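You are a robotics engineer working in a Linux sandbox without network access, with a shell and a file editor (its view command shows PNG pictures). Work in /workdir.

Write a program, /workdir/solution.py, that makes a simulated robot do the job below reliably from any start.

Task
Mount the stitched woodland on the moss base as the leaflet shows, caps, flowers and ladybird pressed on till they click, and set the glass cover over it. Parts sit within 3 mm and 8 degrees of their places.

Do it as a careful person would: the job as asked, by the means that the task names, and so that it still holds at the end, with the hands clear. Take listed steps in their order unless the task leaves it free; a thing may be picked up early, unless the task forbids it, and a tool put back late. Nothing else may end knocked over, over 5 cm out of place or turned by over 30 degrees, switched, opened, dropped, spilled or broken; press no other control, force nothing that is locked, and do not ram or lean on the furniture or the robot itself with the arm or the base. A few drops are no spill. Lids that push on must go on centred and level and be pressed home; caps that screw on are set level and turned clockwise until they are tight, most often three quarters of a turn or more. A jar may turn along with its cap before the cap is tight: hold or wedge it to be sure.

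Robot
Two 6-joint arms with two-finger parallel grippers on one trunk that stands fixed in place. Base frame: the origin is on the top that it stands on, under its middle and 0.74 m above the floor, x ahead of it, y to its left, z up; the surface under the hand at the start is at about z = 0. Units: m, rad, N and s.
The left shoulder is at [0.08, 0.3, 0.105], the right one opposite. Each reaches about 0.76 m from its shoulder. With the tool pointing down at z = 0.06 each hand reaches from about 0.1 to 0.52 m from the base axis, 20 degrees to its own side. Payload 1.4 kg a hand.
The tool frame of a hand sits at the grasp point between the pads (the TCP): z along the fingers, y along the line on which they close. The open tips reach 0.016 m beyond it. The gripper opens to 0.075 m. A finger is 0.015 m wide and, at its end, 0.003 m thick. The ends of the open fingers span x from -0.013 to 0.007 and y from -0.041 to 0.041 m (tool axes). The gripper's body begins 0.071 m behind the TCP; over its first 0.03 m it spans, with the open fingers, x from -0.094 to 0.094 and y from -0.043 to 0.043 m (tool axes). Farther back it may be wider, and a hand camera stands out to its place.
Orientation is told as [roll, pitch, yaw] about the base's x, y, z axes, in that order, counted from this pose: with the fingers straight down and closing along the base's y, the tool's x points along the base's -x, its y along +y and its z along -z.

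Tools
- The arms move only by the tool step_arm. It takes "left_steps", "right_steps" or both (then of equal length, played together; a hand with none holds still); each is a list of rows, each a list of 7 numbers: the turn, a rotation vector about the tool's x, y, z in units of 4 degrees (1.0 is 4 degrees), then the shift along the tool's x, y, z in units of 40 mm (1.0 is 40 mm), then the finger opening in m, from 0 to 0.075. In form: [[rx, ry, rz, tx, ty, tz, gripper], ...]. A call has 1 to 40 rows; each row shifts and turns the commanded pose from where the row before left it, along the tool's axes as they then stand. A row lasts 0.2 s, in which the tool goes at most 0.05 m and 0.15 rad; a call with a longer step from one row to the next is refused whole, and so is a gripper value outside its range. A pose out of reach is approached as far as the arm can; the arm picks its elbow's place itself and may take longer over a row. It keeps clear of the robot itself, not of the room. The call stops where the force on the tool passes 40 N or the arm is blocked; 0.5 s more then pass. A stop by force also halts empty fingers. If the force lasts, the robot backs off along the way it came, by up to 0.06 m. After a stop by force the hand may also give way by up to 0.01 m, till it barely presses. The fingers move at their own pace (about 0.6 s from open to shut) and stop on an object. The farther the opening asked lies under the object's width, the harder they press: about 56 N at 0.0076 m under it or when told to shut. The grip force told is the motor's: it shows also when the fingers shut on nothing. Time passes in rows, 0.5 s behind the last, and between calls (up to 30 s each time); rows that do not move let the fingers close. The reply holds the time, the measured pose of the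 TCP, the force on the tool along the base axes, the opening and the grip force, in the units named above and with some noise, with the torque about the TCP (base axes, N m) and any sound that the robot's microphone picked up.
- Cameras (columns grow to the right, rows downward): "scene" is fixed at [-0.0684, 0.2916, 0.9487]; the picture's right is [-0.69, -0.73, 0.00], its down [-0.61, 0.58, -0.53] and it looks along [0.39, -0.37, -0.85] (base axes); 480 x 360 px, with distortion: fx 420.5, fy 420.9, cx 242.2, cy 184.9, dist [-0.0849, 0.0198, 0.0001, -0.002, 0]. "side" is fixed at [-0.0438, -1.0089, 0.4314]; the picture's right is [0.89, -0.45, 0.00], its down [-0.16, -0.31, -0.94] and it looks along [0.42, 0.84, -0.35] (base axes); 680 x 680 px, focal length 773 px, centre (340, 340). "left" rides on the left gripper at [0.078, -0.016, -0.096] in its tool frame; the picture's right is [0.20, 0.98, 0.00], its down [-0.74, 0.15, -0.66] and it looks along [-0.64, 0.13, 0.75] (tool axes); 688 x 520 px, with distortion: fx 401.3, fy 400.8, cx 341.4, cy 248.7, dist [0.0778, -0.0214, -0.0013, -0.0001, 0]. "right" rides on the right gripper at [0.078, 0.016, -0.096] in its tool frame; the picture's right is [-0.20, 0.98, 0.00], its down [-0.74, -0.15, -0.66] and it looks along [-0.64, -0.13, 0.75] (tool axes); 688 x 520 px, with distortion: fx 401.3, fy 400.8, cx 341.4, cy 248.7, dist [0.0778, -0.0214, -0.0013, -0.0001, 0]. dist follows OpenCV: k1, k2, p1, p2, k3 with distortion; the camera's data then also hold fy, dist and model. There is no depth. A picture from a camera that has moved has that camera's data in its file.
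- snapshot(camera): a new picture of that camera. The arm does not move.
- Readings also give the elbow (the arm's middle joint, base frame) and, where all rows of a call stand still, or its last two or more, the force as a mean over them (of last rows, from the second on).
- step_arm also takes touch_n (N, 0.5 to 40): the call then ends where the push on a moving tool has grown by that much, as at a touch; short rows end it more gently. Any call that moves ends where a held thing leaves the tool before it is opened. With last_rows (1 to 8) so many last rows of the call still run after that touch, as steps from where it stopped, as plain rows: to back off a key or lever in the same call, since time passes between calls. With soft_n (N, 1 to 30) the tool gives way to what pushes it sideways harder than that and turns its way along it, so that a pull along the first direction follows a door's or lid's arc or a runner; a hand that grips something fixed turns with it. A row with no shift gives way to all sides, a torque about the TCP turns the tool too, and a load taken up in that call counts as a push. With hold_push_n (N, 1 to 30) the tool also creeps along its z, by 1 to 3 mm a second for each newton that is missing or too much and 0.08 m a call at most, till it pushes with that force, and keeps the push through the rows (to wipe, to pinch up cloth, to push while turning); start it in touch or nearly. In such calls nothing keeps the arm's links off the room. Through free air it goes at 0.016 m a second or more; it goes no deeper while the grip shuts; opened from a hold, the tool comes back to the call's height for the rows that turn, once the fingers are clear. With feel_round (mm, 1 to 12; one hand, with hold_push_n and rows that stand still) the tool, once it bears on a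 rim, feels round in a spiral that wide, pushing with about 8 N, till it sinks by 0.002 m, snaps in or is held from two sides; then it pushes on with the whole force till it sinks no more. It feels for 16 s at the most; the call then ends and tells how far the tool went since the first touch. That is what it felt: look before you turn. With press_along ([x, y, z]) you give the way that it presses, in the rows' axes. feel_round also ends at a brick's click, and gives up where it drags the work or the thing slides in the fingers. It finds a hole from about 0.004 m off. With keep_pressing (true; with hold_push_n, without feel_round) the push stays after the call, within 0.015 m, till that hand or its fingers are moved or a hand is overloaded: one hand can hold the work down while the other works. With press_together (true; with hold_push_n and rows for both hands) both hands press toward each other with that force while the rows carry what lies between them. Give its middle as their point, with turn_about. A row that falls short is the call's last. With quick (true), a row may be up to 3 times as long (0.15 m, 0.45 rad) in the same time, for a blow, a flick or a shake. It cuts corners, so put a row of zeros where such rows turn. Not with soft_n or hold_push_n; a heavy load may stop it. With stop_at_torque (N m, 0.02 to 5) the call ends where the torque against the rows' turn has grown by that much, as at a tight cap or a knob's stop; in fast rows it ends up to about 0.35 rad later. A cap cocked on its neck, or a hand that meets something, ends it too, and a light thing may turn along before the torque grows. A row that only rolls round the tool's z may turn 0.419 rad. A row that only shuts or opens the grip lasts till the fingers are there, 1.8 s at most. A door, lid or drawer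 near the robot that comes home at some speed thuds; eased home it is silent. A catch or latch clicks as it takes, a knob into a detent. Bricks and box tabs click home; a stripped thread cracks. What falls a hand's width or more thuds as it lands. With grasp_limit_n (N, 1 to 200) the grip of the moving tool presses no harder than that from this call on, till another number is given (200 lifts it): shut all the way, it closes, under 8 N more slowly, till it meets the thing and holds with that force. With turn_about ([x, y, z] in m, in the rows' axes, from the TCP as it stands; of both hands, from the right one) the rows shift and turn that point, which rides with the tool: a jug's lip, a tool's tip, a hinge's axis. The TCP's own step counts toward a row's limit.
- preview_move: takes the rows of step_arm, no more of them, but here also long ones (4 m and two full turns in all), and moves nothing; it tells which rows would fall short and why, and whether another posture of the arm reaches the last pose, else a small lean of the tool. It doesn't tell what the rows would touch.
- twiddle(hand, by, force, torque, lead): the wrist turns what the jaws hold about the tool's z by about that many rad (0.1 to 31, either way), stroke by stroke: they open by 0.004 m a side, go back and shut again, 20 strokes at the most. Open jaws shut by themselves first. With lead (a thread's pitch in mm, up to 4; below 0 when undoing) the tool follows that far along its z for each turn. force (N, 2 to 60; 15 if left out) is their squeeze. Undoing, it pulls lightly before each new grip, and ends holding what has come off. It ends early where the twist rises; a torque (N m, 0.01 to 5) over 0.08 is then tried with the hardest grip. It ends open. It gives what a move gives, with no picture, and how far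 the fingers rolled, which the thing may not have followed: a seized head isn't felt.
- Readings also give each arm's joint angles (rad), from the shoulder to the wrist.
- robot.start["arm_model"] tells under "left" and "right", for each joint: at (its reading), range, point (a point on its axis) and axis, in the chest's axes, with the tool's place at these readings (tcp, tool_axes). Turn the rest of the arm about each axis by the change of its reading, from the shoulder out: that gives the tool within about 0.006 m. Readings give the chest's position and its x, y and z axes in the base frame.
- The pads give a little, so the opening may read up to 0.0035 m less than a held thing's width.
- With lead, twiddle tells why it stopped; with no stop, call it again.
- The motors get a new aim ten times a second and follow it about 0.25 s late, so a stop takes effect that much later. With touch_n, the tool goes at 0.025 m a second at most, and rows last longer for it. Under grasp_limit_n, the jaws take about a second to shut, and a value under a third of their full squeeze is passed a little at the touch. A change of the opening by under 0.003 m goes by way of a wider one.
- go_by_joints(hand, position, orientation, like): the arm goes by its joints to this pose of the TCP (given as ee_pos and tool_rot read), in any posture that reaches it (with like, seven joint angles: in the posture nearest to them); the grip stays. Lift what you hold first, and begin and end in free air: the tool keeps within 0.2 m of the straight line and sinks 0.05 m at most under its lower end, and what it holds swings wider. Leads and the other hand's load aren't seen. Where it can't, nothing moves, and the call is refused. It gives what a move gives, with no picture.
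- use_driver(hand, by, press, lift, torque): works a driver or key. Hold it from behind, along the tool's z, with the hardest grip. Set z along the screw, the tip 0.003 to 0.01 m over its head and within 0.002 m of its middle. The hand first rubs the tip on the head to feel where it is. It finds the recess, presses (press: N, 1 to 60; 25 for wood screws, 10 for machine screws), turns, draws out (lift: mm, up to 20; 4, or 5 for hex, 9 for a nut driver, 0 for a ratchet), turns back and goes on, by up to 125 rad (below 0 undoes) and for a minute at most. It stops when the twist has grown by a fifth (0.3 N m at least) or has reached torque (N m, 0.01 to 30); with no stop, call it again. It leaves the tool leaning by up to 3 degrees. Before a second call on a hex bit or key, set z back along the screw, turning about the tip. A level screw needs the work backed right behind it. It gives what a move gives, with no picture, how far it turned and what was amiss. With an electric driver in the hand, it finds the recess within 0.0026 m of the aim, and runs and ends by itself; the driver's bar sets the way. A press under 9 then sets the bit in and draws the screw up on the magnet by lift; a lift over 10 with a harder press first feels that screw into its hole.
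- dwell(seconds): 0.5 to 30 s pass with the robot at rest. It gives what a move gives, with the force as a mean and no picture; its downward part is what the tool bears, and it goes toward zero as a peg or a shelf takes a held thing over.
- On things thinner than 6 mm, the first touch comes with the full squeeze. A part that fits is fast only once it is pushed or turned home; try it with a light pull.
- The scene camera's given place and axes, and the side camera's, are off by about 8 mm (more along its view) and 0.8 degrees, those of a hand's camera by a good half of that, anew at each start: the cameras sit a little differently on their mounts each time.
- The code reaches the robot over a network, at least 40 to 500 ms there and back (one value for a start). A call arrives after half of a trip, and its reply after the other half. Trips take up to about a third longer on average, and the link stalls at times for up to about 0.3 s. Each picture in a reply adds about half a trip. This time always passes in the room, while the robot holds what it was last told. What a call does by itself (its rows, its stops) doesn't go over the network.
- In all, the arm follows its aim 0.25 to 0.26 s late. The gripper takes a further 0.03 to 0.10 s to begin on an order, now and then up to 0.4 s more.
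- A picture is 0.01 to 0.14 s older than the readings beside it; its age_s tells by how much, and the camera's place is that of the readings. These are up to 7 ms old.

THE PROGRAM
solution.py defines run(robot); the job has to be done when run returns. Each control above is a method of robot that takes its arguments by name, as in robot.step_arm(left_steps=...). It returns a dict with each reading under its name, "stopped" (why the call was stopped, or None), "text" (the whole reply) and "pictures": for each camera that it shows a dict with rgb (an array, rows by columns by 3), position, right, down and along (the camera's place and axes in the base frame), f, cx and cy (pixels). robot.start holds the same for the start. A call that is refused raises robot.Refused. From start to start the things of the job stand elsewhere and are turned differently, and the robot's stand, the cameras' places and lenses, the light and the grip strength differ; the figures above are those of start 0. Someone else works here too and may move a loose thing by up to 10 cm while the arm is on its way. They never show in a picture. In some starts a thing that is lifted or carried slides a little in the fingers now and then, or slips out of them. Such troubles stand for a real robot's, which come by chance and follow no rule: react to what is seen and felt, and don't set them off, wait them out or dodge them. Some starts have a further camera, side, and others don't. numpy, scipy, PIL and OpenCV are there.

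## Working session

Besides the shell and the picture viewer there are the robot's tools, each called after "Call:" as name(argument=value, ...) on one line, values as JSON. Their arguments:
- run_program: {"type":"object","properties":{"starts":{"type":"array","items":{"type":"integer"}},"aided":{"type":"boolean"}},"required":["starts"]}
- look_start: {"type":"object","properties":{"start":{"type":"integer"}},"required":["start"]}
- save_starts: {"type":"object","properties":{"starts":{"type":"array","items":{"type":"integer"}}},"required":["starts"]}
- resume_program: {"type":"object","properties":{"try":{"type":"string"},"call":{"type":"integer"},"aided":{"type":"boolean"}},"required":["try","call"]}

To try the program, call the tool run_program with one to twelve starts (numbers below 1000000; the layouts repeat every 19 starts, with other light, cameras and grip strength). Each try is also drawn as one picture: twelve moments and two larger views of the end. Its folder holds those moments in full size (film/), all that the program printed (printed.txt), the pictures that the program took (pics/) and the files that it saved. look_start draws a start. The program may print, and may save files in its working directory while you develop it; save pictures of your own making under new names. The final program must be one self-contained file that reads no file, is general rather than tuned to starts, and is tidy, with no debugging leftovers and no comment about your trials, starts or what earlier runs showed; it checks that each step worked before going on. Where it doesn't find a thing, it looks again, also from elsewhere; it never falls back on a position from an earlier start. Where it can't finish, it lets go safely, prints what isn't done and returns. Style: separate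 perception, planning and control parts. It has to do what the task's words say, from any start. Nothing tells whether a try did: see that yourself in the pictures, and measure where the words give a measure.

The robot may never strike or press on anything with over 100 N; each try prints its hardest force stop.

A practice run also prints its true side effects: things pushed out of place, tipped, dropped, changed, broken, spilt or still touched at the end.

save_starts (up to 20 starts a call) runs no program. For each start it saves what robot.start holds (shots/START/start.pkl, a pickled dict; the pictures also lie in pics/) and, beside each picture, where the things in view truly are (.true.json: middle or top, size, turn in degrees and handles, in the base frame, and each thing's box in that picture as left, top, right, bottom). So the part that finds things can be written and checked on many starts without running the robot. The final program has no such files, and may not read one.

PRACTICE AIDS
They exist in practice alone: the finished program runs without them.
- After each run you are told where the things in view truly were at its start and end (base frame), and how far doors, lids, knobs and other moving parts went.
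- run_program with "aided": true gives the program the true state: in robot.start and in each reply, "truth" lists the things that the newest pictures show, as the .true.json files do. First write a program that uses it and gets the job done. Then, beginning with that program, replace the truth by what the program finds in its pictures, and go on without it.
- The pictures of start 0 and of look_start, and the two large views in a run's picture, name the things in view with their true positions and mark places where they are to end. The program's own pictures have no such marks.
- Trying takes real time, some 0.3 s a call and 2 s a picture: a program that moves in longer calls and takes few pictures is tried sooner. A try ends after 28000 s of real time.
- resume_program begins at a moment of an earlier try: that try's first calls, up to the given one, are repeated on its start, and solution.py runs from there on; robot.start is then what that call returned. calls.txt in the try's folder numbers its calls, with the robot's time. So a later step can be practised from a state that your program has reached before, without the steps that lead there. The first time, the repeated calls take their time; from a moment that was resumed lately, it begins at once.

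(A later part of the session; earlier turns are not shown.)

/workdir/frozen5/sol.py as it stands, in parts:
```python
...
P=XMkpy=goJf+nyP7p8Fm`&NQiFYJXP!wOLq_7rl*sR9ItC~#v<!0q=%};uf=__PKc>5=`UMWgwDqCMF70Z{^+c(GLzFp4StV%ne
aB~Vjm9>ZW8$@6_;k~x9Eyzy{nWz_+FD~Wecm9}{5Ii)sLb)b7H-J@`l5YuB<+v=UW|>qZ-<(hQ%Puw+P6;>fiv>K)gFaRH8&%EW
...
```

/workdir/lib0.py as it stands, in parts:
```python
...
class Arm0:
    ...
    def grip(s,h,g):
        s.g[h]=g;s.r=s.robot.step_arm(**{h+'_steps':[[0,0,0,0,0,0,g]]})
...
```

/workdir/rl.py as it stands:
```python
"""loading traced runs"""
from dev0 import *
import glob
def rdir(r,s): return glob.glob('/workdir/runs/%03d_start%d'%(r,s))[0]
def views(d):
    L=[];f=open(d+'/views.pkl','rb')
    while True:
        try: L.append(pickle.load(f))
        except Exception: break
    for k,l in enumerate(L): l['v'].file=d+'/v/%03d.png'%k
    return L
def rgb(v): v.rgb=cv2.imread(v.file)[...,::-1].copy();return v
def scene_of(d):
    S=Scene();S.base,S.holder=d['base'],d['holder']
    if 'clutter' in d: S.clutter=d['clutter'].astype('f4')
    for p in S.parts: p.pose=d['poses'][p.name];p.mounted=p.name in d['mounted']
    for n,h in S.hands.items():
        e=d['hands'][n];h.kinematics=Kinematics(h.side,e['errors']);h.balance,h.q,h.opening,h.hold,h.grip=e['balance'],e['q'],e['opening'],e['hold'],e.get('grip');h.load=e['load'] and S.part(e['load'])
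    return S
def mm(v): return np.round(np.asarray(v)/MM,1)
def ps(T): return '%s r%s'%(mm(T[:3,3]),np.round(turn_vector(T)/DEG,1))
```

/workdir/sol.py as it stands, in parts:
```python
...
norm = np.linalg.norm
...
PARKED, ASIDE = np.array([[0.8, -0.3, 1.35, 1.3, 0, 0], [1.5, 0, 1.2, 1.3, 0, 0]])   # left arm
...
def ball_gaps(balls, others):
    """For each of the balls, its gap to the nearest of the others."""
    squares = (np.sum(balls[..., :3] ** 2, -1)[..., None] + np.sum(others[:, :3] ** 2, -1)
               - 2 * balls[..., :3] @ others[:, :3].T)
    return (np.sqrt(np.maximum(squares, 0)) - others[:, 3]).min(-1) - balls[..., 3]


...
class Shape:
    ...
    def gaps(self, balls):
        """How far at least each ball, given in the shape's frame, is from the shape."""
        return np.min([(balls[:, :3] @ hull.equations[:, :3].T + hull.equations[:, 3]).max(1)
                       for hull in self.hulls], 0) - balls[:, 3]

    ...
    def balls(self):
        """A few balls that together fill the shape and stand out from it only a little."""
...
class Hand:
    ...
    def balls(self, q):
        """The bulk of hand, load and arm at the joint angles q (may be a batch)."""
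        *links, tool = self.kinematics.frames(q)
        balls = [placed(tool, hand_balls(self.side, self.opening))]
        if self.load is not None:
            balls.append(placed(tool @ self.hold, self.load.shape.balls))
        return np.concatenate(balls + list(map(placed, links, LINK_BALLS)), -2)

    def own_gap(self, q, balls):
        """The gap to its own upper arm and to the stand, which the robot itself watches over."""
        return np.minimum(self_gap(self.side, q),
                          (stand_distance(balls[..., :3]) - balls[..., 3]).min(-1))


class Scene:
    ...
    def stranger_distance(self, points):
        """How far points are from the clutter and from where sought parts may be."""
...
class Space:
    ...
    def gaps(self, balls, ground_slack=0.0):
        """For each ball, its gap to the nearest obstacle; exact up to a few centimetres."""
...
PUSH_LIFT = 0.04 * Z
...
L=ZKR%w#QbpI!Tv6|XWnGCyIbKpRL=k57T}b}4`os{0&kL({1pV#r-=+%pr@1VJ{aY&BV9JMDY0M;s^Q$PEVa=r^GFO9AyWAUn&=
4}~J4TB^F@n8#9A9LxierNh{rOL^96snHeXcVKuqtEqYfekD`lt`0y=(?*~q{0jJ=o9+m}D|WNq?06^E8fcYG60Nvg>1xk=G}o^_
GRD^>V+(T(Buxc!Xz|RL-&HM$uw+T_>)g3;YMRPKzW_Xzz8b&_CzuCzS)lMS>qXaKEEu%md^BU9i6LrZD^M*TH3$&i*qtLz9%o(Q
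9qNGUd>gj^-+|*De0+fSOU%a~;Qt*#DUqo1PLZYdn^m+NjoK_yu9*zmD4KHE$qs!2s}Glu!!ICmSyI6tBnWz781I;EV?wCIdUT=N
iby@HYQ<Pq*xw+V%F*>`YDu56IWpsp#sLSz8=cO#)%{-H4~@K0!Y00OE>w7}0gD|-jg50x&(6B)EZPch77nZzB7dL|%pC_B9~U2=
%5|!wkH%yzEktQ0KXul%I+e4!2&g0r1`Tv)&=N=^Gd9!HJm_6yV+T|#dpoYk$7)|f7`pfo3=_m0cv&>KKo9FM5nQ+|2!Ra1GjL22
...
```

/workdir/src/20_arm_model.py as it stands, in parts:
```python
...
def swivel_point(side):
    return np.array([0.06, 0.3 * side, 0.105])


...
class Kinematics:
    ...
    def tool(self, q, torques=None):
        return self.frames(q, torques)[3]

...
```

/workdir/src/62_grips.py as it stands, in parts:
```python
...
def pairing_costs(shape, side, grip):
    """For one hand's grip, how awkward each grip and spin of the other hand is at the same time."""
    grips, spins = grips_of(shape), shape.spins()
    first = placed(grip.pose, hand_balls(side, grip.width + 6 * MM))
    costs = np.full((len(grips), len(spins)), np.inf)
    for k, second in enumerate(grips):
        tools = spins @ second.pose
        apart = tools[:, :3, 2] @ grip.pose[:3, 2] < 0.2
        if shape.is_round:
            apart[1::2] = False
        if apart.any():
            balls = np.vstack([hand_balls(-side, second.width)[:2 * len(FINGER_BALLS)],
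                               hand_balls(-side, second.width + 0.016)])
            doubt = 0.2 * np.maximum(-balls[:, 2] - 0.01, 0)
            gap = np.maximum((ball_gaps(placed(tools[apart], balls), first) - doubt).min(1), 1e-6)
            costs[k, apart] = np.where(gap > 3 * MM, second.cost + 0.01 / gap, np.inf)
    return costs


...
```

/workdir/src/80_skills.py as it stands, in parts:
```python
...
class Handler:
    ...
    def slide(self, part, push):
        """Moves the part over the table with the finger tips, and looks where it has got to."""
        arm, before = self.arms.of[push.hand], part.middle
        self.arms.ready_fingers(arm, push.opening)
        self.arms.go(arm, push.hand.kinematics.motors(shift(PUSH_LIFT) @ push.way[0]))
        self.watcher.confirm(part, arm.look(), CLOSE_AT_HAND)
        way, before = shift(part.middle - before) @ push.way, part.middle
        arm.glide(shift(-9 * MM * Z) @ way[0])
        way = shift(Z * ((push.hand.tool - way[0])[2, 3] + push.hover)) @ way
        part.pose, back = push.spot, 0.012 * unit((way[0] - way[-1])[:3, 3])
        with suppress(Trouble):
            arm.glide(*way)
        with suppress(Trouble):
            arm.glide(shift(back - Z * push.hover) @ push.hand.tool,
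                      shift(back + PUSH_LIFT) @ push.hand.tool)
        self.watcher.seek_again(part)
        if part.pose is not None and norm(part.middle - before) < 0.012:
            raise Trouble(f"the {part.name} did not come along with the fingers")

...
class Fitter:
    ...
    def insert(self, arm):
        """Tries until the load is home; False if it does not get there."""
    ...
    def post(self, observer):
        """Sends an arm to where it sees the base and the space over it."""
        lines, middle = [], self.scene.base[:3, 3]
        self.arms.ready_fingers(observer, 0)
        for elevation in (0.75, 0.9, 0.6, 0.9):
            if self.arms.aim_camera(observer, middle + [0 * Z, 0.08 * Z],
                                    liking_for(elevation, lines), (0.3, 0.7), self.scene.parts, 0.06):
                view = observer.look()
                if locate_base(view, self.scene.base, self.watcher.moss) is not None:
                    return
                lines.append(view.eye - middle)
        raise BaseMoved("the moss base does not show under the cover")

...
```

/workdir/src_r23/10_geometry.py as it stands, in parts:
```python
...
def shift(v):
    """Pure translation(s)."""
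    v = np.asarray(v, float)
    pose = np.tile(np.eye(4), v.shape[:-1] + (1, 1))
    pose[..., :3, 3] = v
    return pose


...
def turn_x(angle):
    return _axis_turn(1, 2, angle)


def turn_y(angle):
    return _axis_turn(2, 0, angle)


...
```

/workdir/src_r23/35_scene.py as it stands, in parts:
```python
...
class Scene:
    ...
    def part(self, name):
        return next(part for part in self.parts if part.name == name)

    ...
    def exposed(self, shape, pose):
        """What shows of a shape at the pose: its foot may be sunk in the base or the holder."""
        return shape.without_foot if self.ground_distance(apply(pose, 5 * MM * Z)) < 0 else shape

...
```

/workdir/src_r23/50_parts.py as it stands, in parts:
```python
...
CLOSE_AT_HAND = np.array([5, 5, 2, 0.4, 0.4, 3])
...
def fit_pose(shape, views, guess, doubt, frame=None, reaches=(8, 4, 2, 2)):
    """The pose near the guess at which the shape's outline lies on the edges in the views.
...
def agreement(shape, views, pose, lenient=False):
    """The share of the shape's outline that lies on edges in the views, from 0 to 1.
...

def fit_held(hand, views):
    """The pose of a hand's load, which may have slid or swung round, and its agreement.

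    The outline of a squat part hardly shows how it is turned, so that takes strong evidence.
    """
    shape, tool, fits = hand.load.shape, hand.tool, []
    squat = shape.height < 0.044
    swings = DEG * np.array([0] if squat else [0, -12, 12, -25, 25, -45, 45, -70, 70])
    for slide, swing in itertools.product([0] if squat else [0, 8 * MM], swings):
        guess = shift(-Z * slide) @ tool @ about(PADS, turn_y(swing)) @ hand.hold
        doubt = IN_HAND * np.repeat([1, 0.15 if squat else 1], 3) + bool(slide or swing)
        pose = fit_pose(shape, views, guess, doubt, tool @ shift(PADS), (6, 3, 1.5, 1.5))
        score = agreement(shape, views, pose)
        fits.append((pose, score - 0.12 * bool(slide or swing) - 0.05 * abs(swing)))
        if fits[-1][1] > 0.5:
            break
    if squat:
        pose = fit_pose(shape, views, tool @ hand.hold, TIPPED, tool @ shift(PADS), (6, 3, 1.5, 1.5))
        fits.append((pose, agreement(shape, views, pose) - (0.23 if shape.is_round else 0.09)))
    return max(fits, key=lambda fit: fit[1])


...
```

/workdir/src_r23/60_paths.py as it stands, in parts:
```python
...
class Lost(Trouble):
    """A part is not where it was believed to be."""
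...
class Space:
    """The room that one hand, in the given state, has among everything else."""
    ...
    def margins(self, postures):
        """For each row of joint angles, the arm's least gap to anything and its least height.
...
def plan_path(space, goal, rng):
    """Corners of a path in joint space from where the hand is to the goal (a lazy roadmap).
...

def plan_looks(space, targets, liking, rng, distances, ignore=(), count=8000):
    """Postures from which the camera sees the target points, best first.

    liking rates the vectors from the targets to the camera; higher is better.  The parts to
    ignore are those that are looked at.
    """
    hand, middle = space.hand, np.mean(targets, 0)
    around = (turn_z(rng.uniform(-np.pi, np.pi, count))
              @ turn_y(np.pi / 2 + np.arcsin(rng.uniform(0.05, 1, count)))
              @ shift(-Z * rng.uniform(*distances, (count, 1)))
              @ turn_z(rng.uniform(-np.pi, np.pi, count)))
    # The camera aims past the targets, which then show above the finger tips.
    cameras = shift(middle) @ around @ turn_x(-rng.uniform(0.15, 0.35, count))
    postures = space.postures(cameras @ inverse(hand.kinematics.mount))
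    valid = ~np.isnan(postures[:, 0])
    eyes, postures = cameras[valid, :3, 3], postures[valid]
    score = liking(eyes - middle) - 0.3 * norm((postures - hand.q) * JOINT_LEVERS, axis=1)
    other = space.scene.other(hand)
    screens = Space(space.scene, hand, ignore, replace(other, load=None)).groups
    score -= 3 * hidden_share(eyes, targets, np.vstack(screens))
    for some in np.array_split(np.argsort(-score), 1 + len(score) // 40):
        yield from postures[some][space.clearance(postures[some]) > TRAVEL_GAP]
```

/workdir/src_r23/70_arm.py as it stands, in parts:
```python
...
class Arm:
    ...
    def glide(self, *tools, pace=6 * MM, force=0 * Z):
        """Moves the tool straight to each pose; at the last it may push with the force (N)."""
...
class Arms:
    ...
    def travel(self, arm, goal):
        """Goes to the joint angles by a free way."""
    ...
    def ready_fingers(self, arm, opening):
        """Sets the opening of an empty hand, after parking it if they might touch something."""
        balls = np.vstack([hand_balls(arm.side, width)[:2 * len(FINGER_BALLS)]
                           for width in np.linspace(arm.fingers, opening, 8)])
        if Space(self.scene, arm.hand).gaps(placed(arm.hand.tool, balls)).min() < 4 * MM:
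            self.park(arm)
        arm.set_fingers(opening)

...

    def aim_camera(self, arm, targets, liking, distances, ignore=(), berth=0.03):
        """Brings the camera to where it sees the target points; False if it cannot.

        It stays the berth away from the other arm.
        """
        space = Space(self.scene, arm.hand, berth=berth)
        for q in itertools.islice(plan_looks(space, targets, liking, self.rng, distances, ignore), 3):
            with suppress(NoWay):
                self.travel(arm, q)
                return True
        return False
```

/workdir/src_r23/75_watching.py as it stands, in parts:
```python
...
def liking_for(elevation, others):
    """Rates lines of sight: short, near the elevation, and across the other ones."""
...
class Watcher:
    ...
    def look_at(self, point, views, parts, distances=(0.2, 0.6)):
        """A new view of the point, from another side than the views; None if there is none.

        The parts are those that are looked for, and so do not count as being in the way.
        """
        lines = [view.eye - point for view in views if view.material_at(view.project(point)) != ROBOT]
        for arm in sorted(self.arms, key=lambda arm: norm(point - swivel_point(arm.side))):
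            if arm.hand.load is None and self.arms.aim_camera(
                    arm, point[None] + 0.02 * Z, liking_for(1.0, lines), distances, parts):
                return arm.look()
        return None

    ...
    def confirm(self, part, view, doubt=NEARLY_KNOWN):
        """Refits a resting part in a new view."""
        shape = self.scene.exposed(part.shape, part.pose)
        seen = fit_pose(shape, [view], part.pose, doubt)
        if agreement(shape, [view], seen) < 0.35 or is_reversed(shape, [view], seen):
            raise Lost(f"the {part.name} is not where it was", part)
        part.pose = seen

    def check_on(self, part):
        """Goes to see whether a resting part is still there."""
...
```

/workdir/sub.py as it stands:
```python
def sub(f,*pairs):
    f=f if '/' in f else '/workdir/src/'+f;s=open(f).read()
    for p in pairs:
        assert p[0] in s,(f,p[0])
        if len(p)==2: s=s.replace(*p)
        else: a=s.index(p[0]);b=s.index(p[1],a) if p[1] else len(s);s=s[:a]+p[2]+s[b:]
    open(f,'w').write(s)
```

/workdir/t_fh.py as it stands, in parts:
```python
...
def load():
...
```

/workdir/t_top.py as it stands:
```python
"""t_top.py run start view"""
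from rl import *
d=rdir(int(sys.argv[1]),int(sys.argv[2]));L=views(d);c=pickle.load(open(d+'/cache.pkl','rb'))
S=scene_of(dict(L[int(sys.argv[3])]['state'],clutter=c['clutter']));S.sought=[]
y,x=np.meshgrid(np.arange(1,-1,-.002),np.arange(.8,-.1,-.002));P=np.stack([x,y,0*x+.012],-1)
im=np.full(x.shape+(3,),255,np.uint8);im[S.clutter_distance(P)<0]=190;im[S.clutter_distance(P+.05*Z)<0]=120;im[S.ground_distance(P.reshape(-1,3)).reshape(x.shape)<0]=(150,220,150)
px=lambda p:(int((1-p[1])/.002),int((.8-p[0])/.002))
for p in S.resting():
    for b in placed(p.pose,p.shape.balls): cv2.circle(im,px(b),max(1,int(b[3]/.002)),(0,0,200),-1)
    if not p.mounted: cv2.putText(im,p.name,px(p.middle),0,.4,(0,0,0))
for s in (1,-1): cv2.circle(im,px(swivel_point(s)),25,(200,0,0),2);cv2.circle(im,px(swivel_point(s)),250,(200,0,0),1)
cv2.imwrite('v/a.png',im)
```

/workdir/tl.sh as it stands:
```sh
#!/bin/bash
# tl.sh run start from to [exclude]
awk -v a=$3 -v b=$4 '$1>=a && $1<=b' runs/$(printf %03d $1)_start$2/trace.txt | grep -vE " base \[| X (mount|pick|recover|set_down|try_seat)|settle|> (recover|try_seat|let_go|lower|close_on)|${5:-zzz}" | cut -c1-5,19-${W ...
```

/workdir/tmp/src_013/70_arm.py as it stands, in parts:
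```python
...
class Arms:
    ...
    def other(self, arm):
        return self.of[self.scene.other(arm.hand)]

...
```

Call:
resume_program(try="023_start68", call=281, aided=true)

```text
start 68: the program ran to its end; ended at 694 s after 38 calls; force stops 0; side effects: wd fern0 is still touched; picture: runs/028_start68/film.png
truly, at the start (base frame, m): moss base middle [0.281, 0.363, 0.017], turned 15.0 degrees; stitched snail middle [0.079, 0.751, 0.018], turned 56.0 degrees; stitched acorn middle [0.448, 0.33, 0.021], turned -85.0 degrees; stitched acorn middle [0.058, 0.495, 0.021], turned -127.0 degrees; tall fern middle [0.611, 0.74, 0.005], turned -33.0 degrees; short fern middle [0.457, 0.399, 0.005], turned 121.0 degrees; short toadstool stalk middle [0.482, 0.536, 0.023], turned -175.0 degrees; medium toadstool stalk middle [0.512, 0.604, 0.033], turned 52.0 degrees; tall toadstool stalk middle [0.421, 0.69, 0.05], turned -90.0 degrees; short flower stem middle [0.162, 0.631, 0.027], turned 140.0 degrees; tall flower stem middle [0.421, 0.62, 0.046], turned -90.0 degrees; glass cover middle [0.443, -0.023, 0.091], turned -164.0 degrees; toadstool cap middle [0.278, -0.027, 0.009], turned 99.0 degrees; toadstool cap middle [0.161, 0.184, 0.01], turned -16.0 degrees; toadstool cap middle [0.468, 0.268, 0.014], turned -13.0 degrees; flower head middle [0.354, 0.618, 0.027], turned 48.0 degrees
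truly, at the end (base frame, m): moss base middle [0.281, 0.363, 0.017], turned 14.0 degrees; stitched snail middle [0.288, 0.303, 0.041], turned 14.0 degrees; stitched acorn middle [0.266, 0.337, 0.043], turned -176.0 degrees; stitched acorn middle [0.337, 0.321, 0.043], turned 45.0 degrees; tall fern middle [0.51, 0.627, 0.03], turned -25.0 degrees; short fern middle [0.457, 0.399, 0.005], turned 121.0 degrees; short toadstool stalk middle [0.305, 0.349, 0.045], turned 28.0 degrees; medium toadstool stalk middle [0.232, 0.359, 0.055], turned 4.0 degrees; tall toadstool stalk middle [0.276, 0.394, 0.066], turned -105.0 degrees; short flower stem middle [0.162, 0.631, 0.027], turned 140.0 degrees; tall flower stem middle [0.421, 0.62, 0.046], turned -90.0 degrees; glass cover middle [0.443, -0.023, 0.091], turned -164.0 degrees; toadstool cap middle [0.278, -0.027, 0.009], turned 99.0 degrees; toadstool cap middle [0.161, 0.184, 0.01], turned -16.0 degrees; toadstool cap middle [0.468, 0.268, 0.014], turned -13.0 degrees; flower head middle [0.354, 0.618, 0.027], turned 48.0 degrees
CAP
cpu 41 views 11 rss 318
```

```bash
cd /workdir; W=160 ./tl.sh 28 68 0 90 "glance|dip|relax|look|travel"; grep -n "cover" runs/023_start72/trace.txt | head -12 | cut -c1-150
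```

```text
 0 plan tall fern cost 17.5 left 14/2/-140 pick takers
 0 > slide ('tall fern', 'left', array([-87.7, -118.7]))
 4 confirm tall fern 0.81 [-0.4 -0.3 -0.3] r[0.4 -0.1 -0.5]
 5 glide miss [3.6 -0.8 7.5] F[0.7 -0.4 3.3] w0.0 
 6 glide miss [9.2 10.7 16. ] F[-0.3 1.2 -1.3] w0.0 
 7 glide miss [2.3 -1.8 1.3] F[-5.1 -5.4 -0.8] w0.0 
 7 > seek ['tall fern']
 13 = [('tall fern', '[526.2 577.9 3.4] r[6.9 125.9 120.8]')]
 13 seated False tall fern 0.75 [350.5 147.1 -71.3] r[-91.4 16.3 -16.5] T tilt 93
 13 plan tall fern cost 19.5 left 29/38/-125 pick takers
 13 > slide ('tall fern', 'left', array([-40.7, -15.9]))
 15 confirm tall fern 0.74 [0.2 -0.7 1. ] r[0.3 -0. 0.1]
 16 glide miss [2. 1.5 4.4] F[-0.4 0.4 2.2] w0.0 
 17 glide miss [17.1 7.2 16.1] F[2.6 0.9 -0.2] w0.0 
 18 glide miss [-0.3 1.8 1. ] F[-1.2 0.2 -1.6] w0.0 
 18 > seek ['tall fern']
 25 = [('tall fern', '[491.3 576.7 5.2] r[25.6 115.5 111.3]')]
 25 seated False tall fern 0.72 [329.9 146.5 -69.2] r[-88.4 31.2 -30.2] T tilt 93
 25 plan tall fern cost 13.5 left 14/2/-125 pick takers
 25 > pick ('left', 'tall fern', '[491.3 576.7 5.2] r[25.6 115.5 111.3]')
 28 confirm tall fern 0.72 [1.5 0.2 -1.1] r[-0.3 0.2 -0.3]
 29 glide miss [0.6 -1.4 6.4] F[1.2 -1.5 6.5] w24.2 
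 30 reach_round d [0.5 6.1 -0.1] 0.46
 36 = F[-0.3 -1.2 0.1] w18.9
 37 glide miss [1.3 -2. -1. ] F[0.2 -0.6 -2.8] w18.9 
 38 measure_load 0.53/0.53 hold [1.9 0.6 1.8] r[-0.4 -0.1 0.6] T tilt 92
 38 plan tall fern cost 11.3 left 14/3/-125 takers
579: 367  880.2   122  > recover the left hand did not get hold of the short fern
606: 386  932.8   131  > recover the left hand did not get hold of the short fern
631: 402  974.3   135  > recover the left hand did not get hold of the short fern
1134: 683 1637.0   182  plan cover cost 2.2 right 27/165/-60 pick 
1135: 683 1637.0   182  > pick ('right', 'cover', '[ 386.4 -214.4    1.9] r[-0.4 -0.5 -1.8]')
1138: 685 1642.9   183   confirm cover 0.84 [-2.2 -4.   0.3] r[ 0.3 -0.1  3.8]
1142: 688 1654.5   183   > close_on ('right', 'cover', '27/165/-60')
1146: 690 1661.2   183  plan cover cost 2.8 right 27/166/-60 
1147: 690 1661.2   183  > set_cover 
1150: 693 1673.2   183   X set_cover BaseMoved the moss base does not show under the cover
1151: 693 1673.2   183  PRINT Setback: the moss base does not show under the cover.
1152: 693 1673.2   183  > recover the moss base does not show under the cover
```

```bash
cd /workdir; cat > tmp/e.py <<'E'
import sys;sys.path.insert(0,'/workdir')
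from sub import sub
sub('80_skills.py',
('''            arm.glide(*way)
        with suppress(Trouble):
            arm.glide(shift(back - Z * push.hover) @ push.hand.tool,
                      shift(back + PUSH_LIFT) @ push.hand.tool)
''','''            arm.glide(*way, *shift([back, back + PUSH_LIFT]) @ way[-1])
'''))
E
python3 tmp/e.py; python3 build.py; sed -n 1146,1150p runs/023_start72/trace.txt | cut -c1-150; cat > t_post.py <<'E'
from rl import *
d=rdir(23,72);L=views(d);c=pickle.load(open(d+'/cache.pkl','rb'))
S=scene_of(dict(L[200]['state'],clutter=c['clutter']));S.sought=[];rng=np.random.default_rng(0)
R,H=S.hands['right'],S.hands['left'];print(R.q.round(2),R.load and R.load.name,H.q.round(2),H.opening)
R.q=np.array([1.04,0.32,0.88,0.79,0.25,-0.08]);H.q=PARKED.copy();H.opening=0
sp=Space(S,H,berth=.06);m=S.base[:3,3];print('start margins',sp.margins(H.q[None]))
for q in itertools.islice(plan_looks(sp,m+[0*Z,.08*Z],liking_for(.75,[]),rng,(.3,.7),S.parts),8):
    try: plan_path(sp,q,rng);ok=True
    except NoWay: ok=False
    e=(H.kinematics.tool(q)@H.kinematics.mount)[:3,3]-m
    print(q.round(2),ok,e.round(2),sp.margins(q[None]).round(3))
E
timeout 300 python3 t_post.py; python3 t_top.py 23 72 199
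```

```text
 690 1661.2   183  plan cover cost 2.8 right 27/166/-60 
 690 1661.2   183  > set_cover 
 691 1665.6   183   travel left [ 0.8  -0.3   1.35  1.3   0.    0.  ] miss [ 0.3 -0.8  0.7]
 692 1671.9   183   travel right [ 1.04  0.32  0.88  0.79  0.25 -0.08] miss [ 1.9 -1.8 -6.4]
 693 1673.2   183   X set_cover BaseMoved the moss base does not show under the cover
[-0.79 -0.3   1.37  1.29 -0.01  0.01] cover [-0.27 -0.46  1.9   1.33 -0.28 -0.98] 0.0
start margins [[0.062 0.162]]
```

```bash
cd /workdir; cat > t_post.py <<'E'
from rl import *
d=rdir(23,72);L=views(d);c=pickle.load(open(d+'/cache.pkl','rb'))
S=scene_of(dict(L[200]['state'],clutter=c['clutter']));S.sought=[];rng=np.random.default_rng(0)
R,H=S.hands['right'],S.hands['left']
R.q=np.array([1.04,0.32,0.88,0.79,0.25,-0.08]);H.q=PARKED.copy();H.opening=0;m=S.base[:3,3];print(m)
for lo,berth,n in ((.3,.06,8000),(.3,.06,40000),(.3,.03,8000),(.25,.06,8000),(.25,.04,8000),(.22,.03,8000),(.2,.02,8000)):
    sp=Space(S,H,berth=berth);Q=list(plan_looks(sp,m+[0*Z,.08*Z],liking_for(.75,[]),rng,(lo,lo+.25),S.parts,n));out=[]
    for q in Q[:2]:
        try: plan_path(sp,q,rng);ok=True
        except NoWay: ok=False
        e=(H.kinematics.tool(q)@H.kinematics.mount)[:3,3]-m
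        out.append((q.round(1).tolist(),ok,e.round(2).tolist()))
    print(lo,berth,n,len(Q),out)
E
timeout 300 python3 t_post.py; grep -h -A3 "> set_cover" runs/02[23]*/trace.txt | grep -c travel; python3 - <<'E'
import sys;sys.path.insert(0,'/workdir')
from rl import *
for d in sorted(glob.glob('/workdir/runs/023_start*')):
    L=views(d);l=next((l for l in L if 'set_cover' in l['tag']),None)
    if l: e=l['v'].eye-l['state']['base'][:3,3];print(d[-2:],l['v'].hand,l['state']['base'][:2,3].round(2),'dist %.2f elev %.0f'%(norm(e),np.arcsin(e[2]/norm(e))/DEG),end='; ')
E
```

```text
[0.293 0.146 0.036]
0.3 0.06 8000 0 []
0.3 0.06 40000 0 []
0.3 0.03 8000 0 []
0.25 0.06 8000 0 []
0.25 0.04 8000 0 []
0.22 0.03 8000 0 []
0.2 0.02 8000 0 []
61
65 left [ 0.34 -0.05] dist 0.40 elev 42; 66 left [ 0.29 -0.15] dist 0.39 elev 45; 67 left [ 0.32 -0.12] dist 0.40 elev 48; 70 right [0.31 0.27] dist 0.38 elev 41; 71 left [ 0.34 -0.04] dist 0.40 elev 45; 73 left [ 0.31 -0.17] dist 0.36 elev 38; 74 left [ 0.3  -0.05] dist 0.40 elev 49; 75 right [0.32 0.26] dist 0.39 elev 44; 76 left [ 0.31 -0.13] dist 0.41 elev 49; 
```

```bash
cd /workdir; cat > t_post2.py <<'E'
exec(open('t_post.py').read().split('for lo,')[0])
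import sol
sp=Space(S,H,berth=.06);all_=[]
oc=sp.clearance
def cl(p): all_.append(p);return oc(p)
sp.clearance=cl
list(plan_looks(sp,m+[0*Z,.08*Z],liking_for(.75,[]),rng,(.3,.7),S.parts));P=np.vstack(all_);print(len(P))
B=H.balls(P);G=sp.gaps(B);print('gaps',np.sort(G.min(1))[-5:],'own',np.sort(H.own_gap(P,B))[-5:])
cd=(S.stranger_distance(B[...,:3])-B[...,3]).min(1);print('clutter ok',(cd>.02).sum(),'own ok',(H.own_gap(P,B)>.02).sum())
for i,g in enumerate(sp.groups[:2]): print(i,(ball_gaps(B,g).min(1)>.02).sum(),g[:,:3].min(0).round(2),g[:,:3].max(0).round(2),g[:,3].max())
print(np.percentile(P[:,0],[0,10,50,90,100]))
E
timeout 300 python3 t_post2.py
```

```text
[0.293 0.146 0.036]
15
gaps [-0.047 -0.037 -0.029 -0.019 -0.01 ] own [0.043 0.044 0.05  0.052 0.056]
clutter ok 15 own ok 13
0 1 [ 0.23 -0.    0.18] [0.37 0.21 0.47] 0.14327188787106954
1 10 [ 0.09 -0.25  0.21] [0.28 0.06 0.54] 0.135
[-1.54  -1.235 -0.578  0.242  1.46 ]
```

View /workdir/v/a.png

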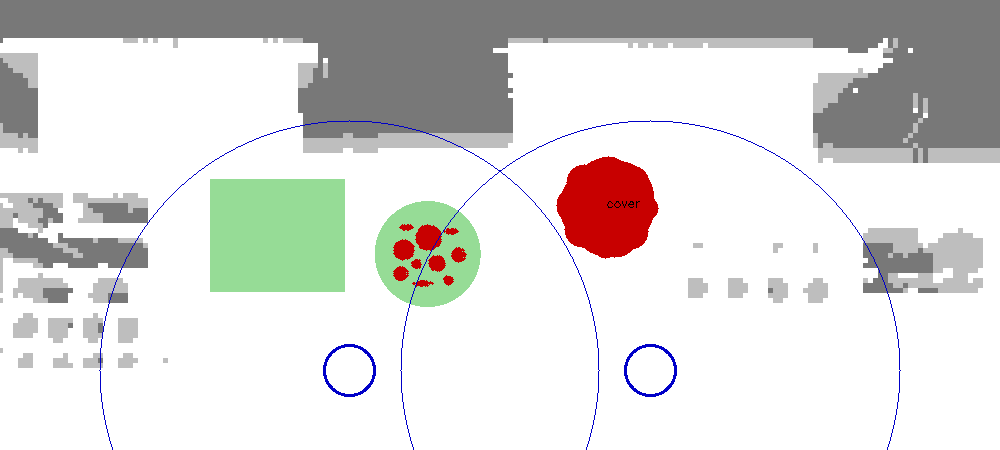

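```bash
cd /workdir; cat > tmp/e.py <<'E'
import sys;sys.path.insert(0,'/workdir')
from sub import sub
sub('60_paths.py',
('ignore=(), count=8000):','ignore=(), squint=0.0):'),
('''    ignore are those that are looked at.
    """
    hand, middle = space.hand, np.mean(targets, 0)
''','''    ignore are those that are looked at.  The targets may show to one side by the squint (rad).
    """
    hand, middle, count = space.hand, np.mean(targets, 0), 60000 if squint else 8000
'''),
('''    cameras = shift(middle) @ around @ turn_x(-rng.uniform(0.15, 0.35, count))
''','''    cameras = (shift(middle) @ around @ turn_y(rng.uniform(-squint, squint, count))
               @ turn_x(-rng.uniform(0.15 - squint / 2, 0.35, count)))
'''))
E
python3 tmp/e.py; python3 build.py; python3 - <<'E'
s=open('/workdir/t_post.py').read()
s=s.replace("((.3,.06,8000),(.3,.06,40000),(.3,.03,8000),(.25,.06,8000),(.25,.04,8000),(.22,.03,8000),(.2,.02,8000))","((.3,.06,.2),(.3,.06,.4),(.3,.03,.4),(.25,.06,.4),(.25,.04,.4),(.25,.04,.55),(.2,.03,.4))")
open('/workdir/t_post.py','w').write(s)
E
timeout 300 python3 t_post.py
```

```text
[0.293 0.146 0.036]
0.3 0.06 0.2 0 []
0.3 0.06 0.4 25 [([0.4, 0.4, 1.4, 1.4, -0.9, -1.8], True, [0.2, 0.17, 0.27]), ([0.6, 0.5, 1.9, 1.5, -1.2, -1.1], True, [0.1, 0.23, 0.2])]
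0.3 0.03 0.4 66 [([0.9, -0.1, 2.3, 1.5, -1.3, -0.3], True, [-0.1, 0.2, 0.25]), ([0.6, -0.0, 2.2, 1.0, -1.1, -1.7], True, [0.06, 0.22, 0.25])]
0.25 0.06 0.4 27 [([0.7, 0.2, 2.1, 1.4, -0.9, -1.5], True, [0.08, 0.22, 0.19]), ([0.9, -0.1, 2.3, 1.3, -0.9, -1.5], True, [0.02, 0.25, 0.22])]
0.25 0.04 0.4 54 [([0.4, 0.5, 1.8, 1.4, -0.8, -1.3], True, [0.13, 0.15, 0.19]), ([0.6, 0.1, 2.2, 1.2, -0.9, -1.5], True, [0.06, 0.2, 0.2])]
0.25 0.04 0.55 149 [([0.9, -0.5, 2.8, 0.5, -1.3, -1.5], True, [-0.09, 0.18, 0.21]), ([0.4, 0.4, 1.6, 1.4, -0.9, -1.2], True, [0.13, 0.17, 0.25])]
0.2 0.03 0.4 96 [([0.4, 0.4, 2.0, 1.3, -0.9, -1.2], True, [0.09, 0.14, 0.18]), ([0.6, -0.0, 2.5, 1.2, -0.9, -0.3], True, [-0.12, 0.12, 0.18])]
```

```bash
cd /workdir; cat > tmp/e.py <<'E'
import sys;sys.path.insert(0,'/workdir')
from sub import sub
sub('70_arm.py',
('    def aim_camera(',None,'''    def aim_camera(self, arm, targets, liking, distances, ignore=(), berth=0.03, squint=0.0):
        """Brings the camera to where it sees the target points; False if it cannot.

        It stays the berth away from the other arm.
        """
        space = Space(self.scene, arm.hand, berth=berth)
        postures = plan_looks(space, targets, liking, self.rng, distances, ignore, squint)
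        for q in itertools.islice(postures, 3):
            with suppress(NoWay):
                self.travel(arm, q)
                return True
        return False


'''))
sub('75_watching.py',
('''        for arm in sorted(self.arms, key=lambda arm: norm(point - swivel_point(arm.side))):
            if arm.hand.load is None and self.arms.aim_camera(
                    arm, point[None] + 0.02 * Z, liking_for(1.0, lines), distances, parts):
''','''        targets, liking = point[None] + 0.02 * Z, liking_for(1.0, lines)
        arms = sorted(self.arms, key=lambda arm: norm(point - swivel_point(arm.side)))
        for squint, arm in itertools.product((0, 0.4), arms):
            if arm.hand.load is None and self.arms.aim_camera(arm, targets, liking, distances,
                                                              parts, squint=squint):
'''),
('''        part.pose = seen

    def check_on''','''        twin = mistaken_for(self.scene, part, [view], seen)
        if twin:
            part.pose, twin.pose = twin.pose, seen
            raise Lost(f"the {twin.name} was taken for the {part.name}", part)
        part.pose = seen

    def check_on'''))
sub('80_skills.py',
('''        self.arms.ready_fingers(observer, 0)
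        for elevation in (0.75, 0.9, 0.6, 0.9):
            if self.arms.aim_camera(observer, middle + [0 * Z, 0.08 * Z],
                                    liking_for(elevation, lines), (0.3, 0.7), self.scene.parts, 0.06):
''','''        targets = middle + [0 * Z, 0.08 * Z]
        self.arms.ready_fingers(observer, 0)
        for elevation, squint in ((0.75, 0), (0.9, 0), (0.75, 0.4), (0.6, 0.4), (0.9, 0.55)):
            if self.arms.aim_camera(observer, targets, liking_for(elevation, lines), (0.3, 0.7),
                                    self.scene.parts, 0.06, squint):
'''))
sub('50_parts.py',
('def fit_held(','''def mistaken_for(scene, part, views, pose):
    """A loose rod of another length that fits the views clearly better than this one; or None."""
    def score(other):
        shape = scene.exposed(other.shape, pose)
        seen = fit_pose(shape, views, pose, CLOSE_AT_HAND)
        return agreement(shape, views, seen) + 0.15 * (other is part)

    if part.shape.kind not in ("stalk", "stem"):
        return None
    best = max((other for other in scene.parts
                if other.shape.kind == part.shape.kind and not other.mounted), key=score)
    return None if best is part else best


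def fit_held('''))
E
python3 tmp/e.py; python3 build.py; W=170 ./tl.sh 23 69 127 150 "travel|look|glance|dip|relax"
```

```text
 127 > check_seated 
 127 seated True inner acorn 0.90 [-0.2 -0.5 -0.5] r[1.3 -0.6 0. ] T [0.3 -0.4 -0. ] tilt 0
 127 plan outer acorn cost 14.5 left 19/23/-125 pick takers
 127 > pick ('left', 'outer acorn', '[257.8 702.1 8.4] r[30.4 113.3 110.1]')
 130 confirm outer acorn 0.55 [1.7 4.4 -2.9] r[0. -0. -1.]
 131 glide miss [-1. -4.1 6.4] F[-1.5 -2.4 6.2] w29.0 
 136 reach_round d [0. 0. -0.1] 0.17
 137 = F[-0.2 -1.1 1. ] w17.8
 138 glide miss [-0.1 -0.1 -2. ] F[-0.7 -0.7 -3.3] w17.8 
 139 measure_load 0.70/0.70 hold [-0.9 0.9 0.1] r[0. -0. 0.] T tilt 91
 139 plan outer acorn cost inf None None 
 139 PRINT Setback: the outer acorn cannot be mounted as it is held.
 140 > put_away left
 140 > set_down left
 141 !! step_arm stopped in row 15 (left hand): the held thing left the tool; the commanded pose is now the measured one left joints allow a turn about 
 141 X lower Trouble stopped in row 15 (left hand): the held thing left the tool; the commanded pose is now the measured one
 141 X put_away Trouble stopped in row 15 (left hand): the held thing left the tool; the commanded pose is now the measured one
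 141 PRINT Setback: stopped in row 15 (left hand): the held thing left the tool; the commanded pose is now the measured one.
 142 PRINT Setback: the outer acorn has dropped out of the left hand.
 142 > seek ['outer acorn']
```

```bash
cd /workdir; cat > tmp/e.py <<'E'
import sys;sys.path.insert(0,'/workdir')
from sub import sub
sub('62_grips.py',
('''            doubt = 0.2 * np.maximum(-balls[:, 2] - 0.01, 0)
''','''            doubt = 0.2 * np.maximum(-balls[:, 2] - 0.01, 0) - grip.leeway
'''))
E
python3 tmp/e.py; python3 build.py; for s in 65 66 70 75; do echo == $s; awk '/> mount .*short fern/{f=1} f&&/check_seated|X mount/{print;exit} f' runs/023_start$s/trace.txt | grep -E "> mount|try_seat|correct_by|measure_load|X mount|  = |  glance.* T " | cut -c1-5,19-170 | sed 's/  */ /g;s/\[ /[/g' | awk '/glance/{g=$0;next} /measure_load/{m=$0;g="";next} /correct_by|= (True|False)/{print m; print g} {if($0!~/= False/)print}' | head -${N:-16}; grep -B1 "> mount .*short fern" runs/023_start$s/trace.txt | grep plan; done
```

```text
== 65
 368 > mount ('right', 'short fern')
 372 measure_load 0.56/0.56 hold [-3. -1. 6.3] r[1.7 1.4 3.4] off [-0.9 -5.1 17.7] T [3.8 -6. 18.5] tilt 2
 378 glance_at_base off [-0.8 -5.5 11.1] T [2.8 -6. 12.5] tilt 2
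 378 correct_by_touch hold [-2.7 -0.8 5.2] r[1.7 1.4 3.4] off [0. -5.6 11.9]
 379 > try_seat [0. 0.]
 382 measure_load 0.60/0.60 hold [-3.5 -1.4 5.1] r[2. -0.9 4.9] off [-3.4 -1.4 15.5] T [2.8 -3. 15.5] tilt 1
 387 glance_at_base off [-1.4 0.3 12.3] T [3.9 -1. 11.5] tilt 0
 389 > try_seat [0. 0.]
 392 measure_load 0.64/0.64 hold [-4.4 -0.4 4.9] r[3. -3. 5.1] off [-0.7 -0.5 14.8] T [5.9 -1. 13.5] tilt 3
 400 glance_at_base off [-0.3 -0.4 12.6] T [5.9 -1. 11.5] tilt 3
 402 > try_seat [-1.8 0. ]
 403 measure_load 0.67/0.67 hold [-2.5 -0.2 5. ] r[3.1 -2.4 5.1] off [1.6 0.4 16.4] T [5.9 -0. 16.5] tilt 3
 411 glance_at_base off [-4. -0.2 9.8] T [0.9 0. 9.5] tilt 2
 413 > try_seat [1.8 0. ]
 416 measure_load 0.59/0.59 hold [-3.1 -0.6 4.7] r[2.8 -6.7 5.5] off [0.3 -0.3 15. ] T [7.9 -1.1 14.5] tilt 5
 422 glance_at_base off [1. -0.2 12.2] T [7.9 -0.1 12.5] tilt 6
 368  748.2   116  plan short fern cost 2.0 right 5/65/-34 
 486  944.8   129  plan short fern cost 1.1 right 5/36/13 
== 66
 464 > mount ('right', 'short fern')
 469 X mount Trouble the short fern has turned against its seat
 464 1104.4   151  plan short fern cost 1.1 right 5/49/10 
 470 1121.5   152  plan short fern cost 2.2 right 5/53/54 
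 736 1663.1   202  plan short fern cost 1.6 right 5/64/-4 
== 70
 366 > mount ('right', 'short fern')
 371 measure_load 0.62/0.62 hold [-0.7 0.1 1. ] r[1.7 0.2 -0.1] off [-0.5 -5.5 17.7] T [3.1 -6.2 19.5] tilt 1
 377 glance_at_base off [-0.9 -5. 10.4] T [2.1 -5.2 12.5] tilt 1
 377 correct_by_touch hold [-0.2 0.4 -1. ] r[1.7 0.2 -0.1] off [1. -5.2 11.2]
 378 > try_seat [0. 0.]
 381 measure_load 0.81/0.81 hold [0.4 0. -1. ] r[2. -2. 0.7] off [-0.7 1.1 16.4] T [2.1 0.8 17.5] tilt 1
 391 glance_at_base off [0.6 1.9 10.5] T [3.1 2.8 11.5] tilt 2
 393 > try_seat [0. 0.]
 394 measure_load 0.79/0.79 hold [0.4 0. -1. ] r[2.3 -2.1 0.8] off [-0. 2.3 17. ] T [3.1 2.8 18.5] tilt 1
 405 glance_at_base off [2.8 -1.1 10.7] T [6.1 -0.1 11.5] tilt 3
 405 > try_seat [-1.8 0. ]
 412 measure_load 0.67/0.67 hold [0.5 -0.5 -0.9] r[3.2 -3.4 1.6] off [0.8 -3.9 11.8] T [2.1 -4.2 13.5] tilt 5
 428 glance_at_base off [1.3 -0.3 10. ] T [3.1 -0.2 11.5] tilt 5
 428 > try_seat [1.8 0. ]
 435 measure_load 0.67/0.67 hold [0. -0. -1.] r[3.4 -2. 0.8] off [2.2 -0.4 10.5] T [3.1 -0.2 11.5] tilt 5
 451 glance_at_base off [4.6 -0.2 10.7] T [6.1 -0.1 11.5] tilt 4
 366  726.1   127  plan short fern cost 4.5 right 5/49/-53 
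== 75
 582 > mount ('right', 'short fern')
 587 measure_load 0.52/0.78 hold [0.2 -0.9 1. ] r[1.5 -0.9 1.5] off [0.2 -4.8 16.9] T [5.1 -5. 18.5] tilt 1
 595 glance_at_base off [-0.3 -6.8 10.4] T [4.8 -7. 12.5] tilt 1
 595 correct_by_touch hold [0.9 -0.7 -0.9] r[1.5 -0.9 1.5] off [1.5 -6.9 11.1]
 596 > try_seat [0. 0.]
 599 measure_load 0.52/0.78 hold [0.9 -0.7 -0.9] r[1.5 -0.9 1.5] off [0. 0. 15.9] T [3.6 -0.8 16.5] tilt 1
 614 glance_at_base off [2.3 0. 11. ] T [5.7 -0. 12.5] tilt 2
 614 > try_seat [0. 0.]
 619 measure_load 0.49/0.78 hold [0.9 -0.7 -0.9] r[1.5 -0.9 1.5] off [2.6 -1.4 15.1] T [5.5 -2. 16.5] tilt 0
 634 glance_at_base off [0.6 -1.2 11.1] T [3.6 -0.8 12.5] tilt 1
 634 > try_seat [-1.8 0. ]
 641 measure_load 0.52/0.78 hold [0.9 -0.7 -0.9] r[1.5 -0.9 1.5] off [-0.2 -1.6 10.7] T [2.5 -1.6 11.5] tilt 1
 657 glance_at_base off [4.7 -3.4 10.9] T [6.5 -2.1 12.5] tilt 2
 657 > try_seat [1.8 0. ]
 664 measure_load 0.46/0.78 hold [0.9 -0.7 -0.9] r[1.5 -0.9 1.5] off [4.6 -3.4 11. ] T [6.3 -3.1 12.5] tilt 1
 680 glance_at_base off [5.2 -1.6 10.9] T [8.6 -1.4 12.5] tilt 1
 582 1414.3   275  plan short fern cost 5.4 right 5/38/-49 
```

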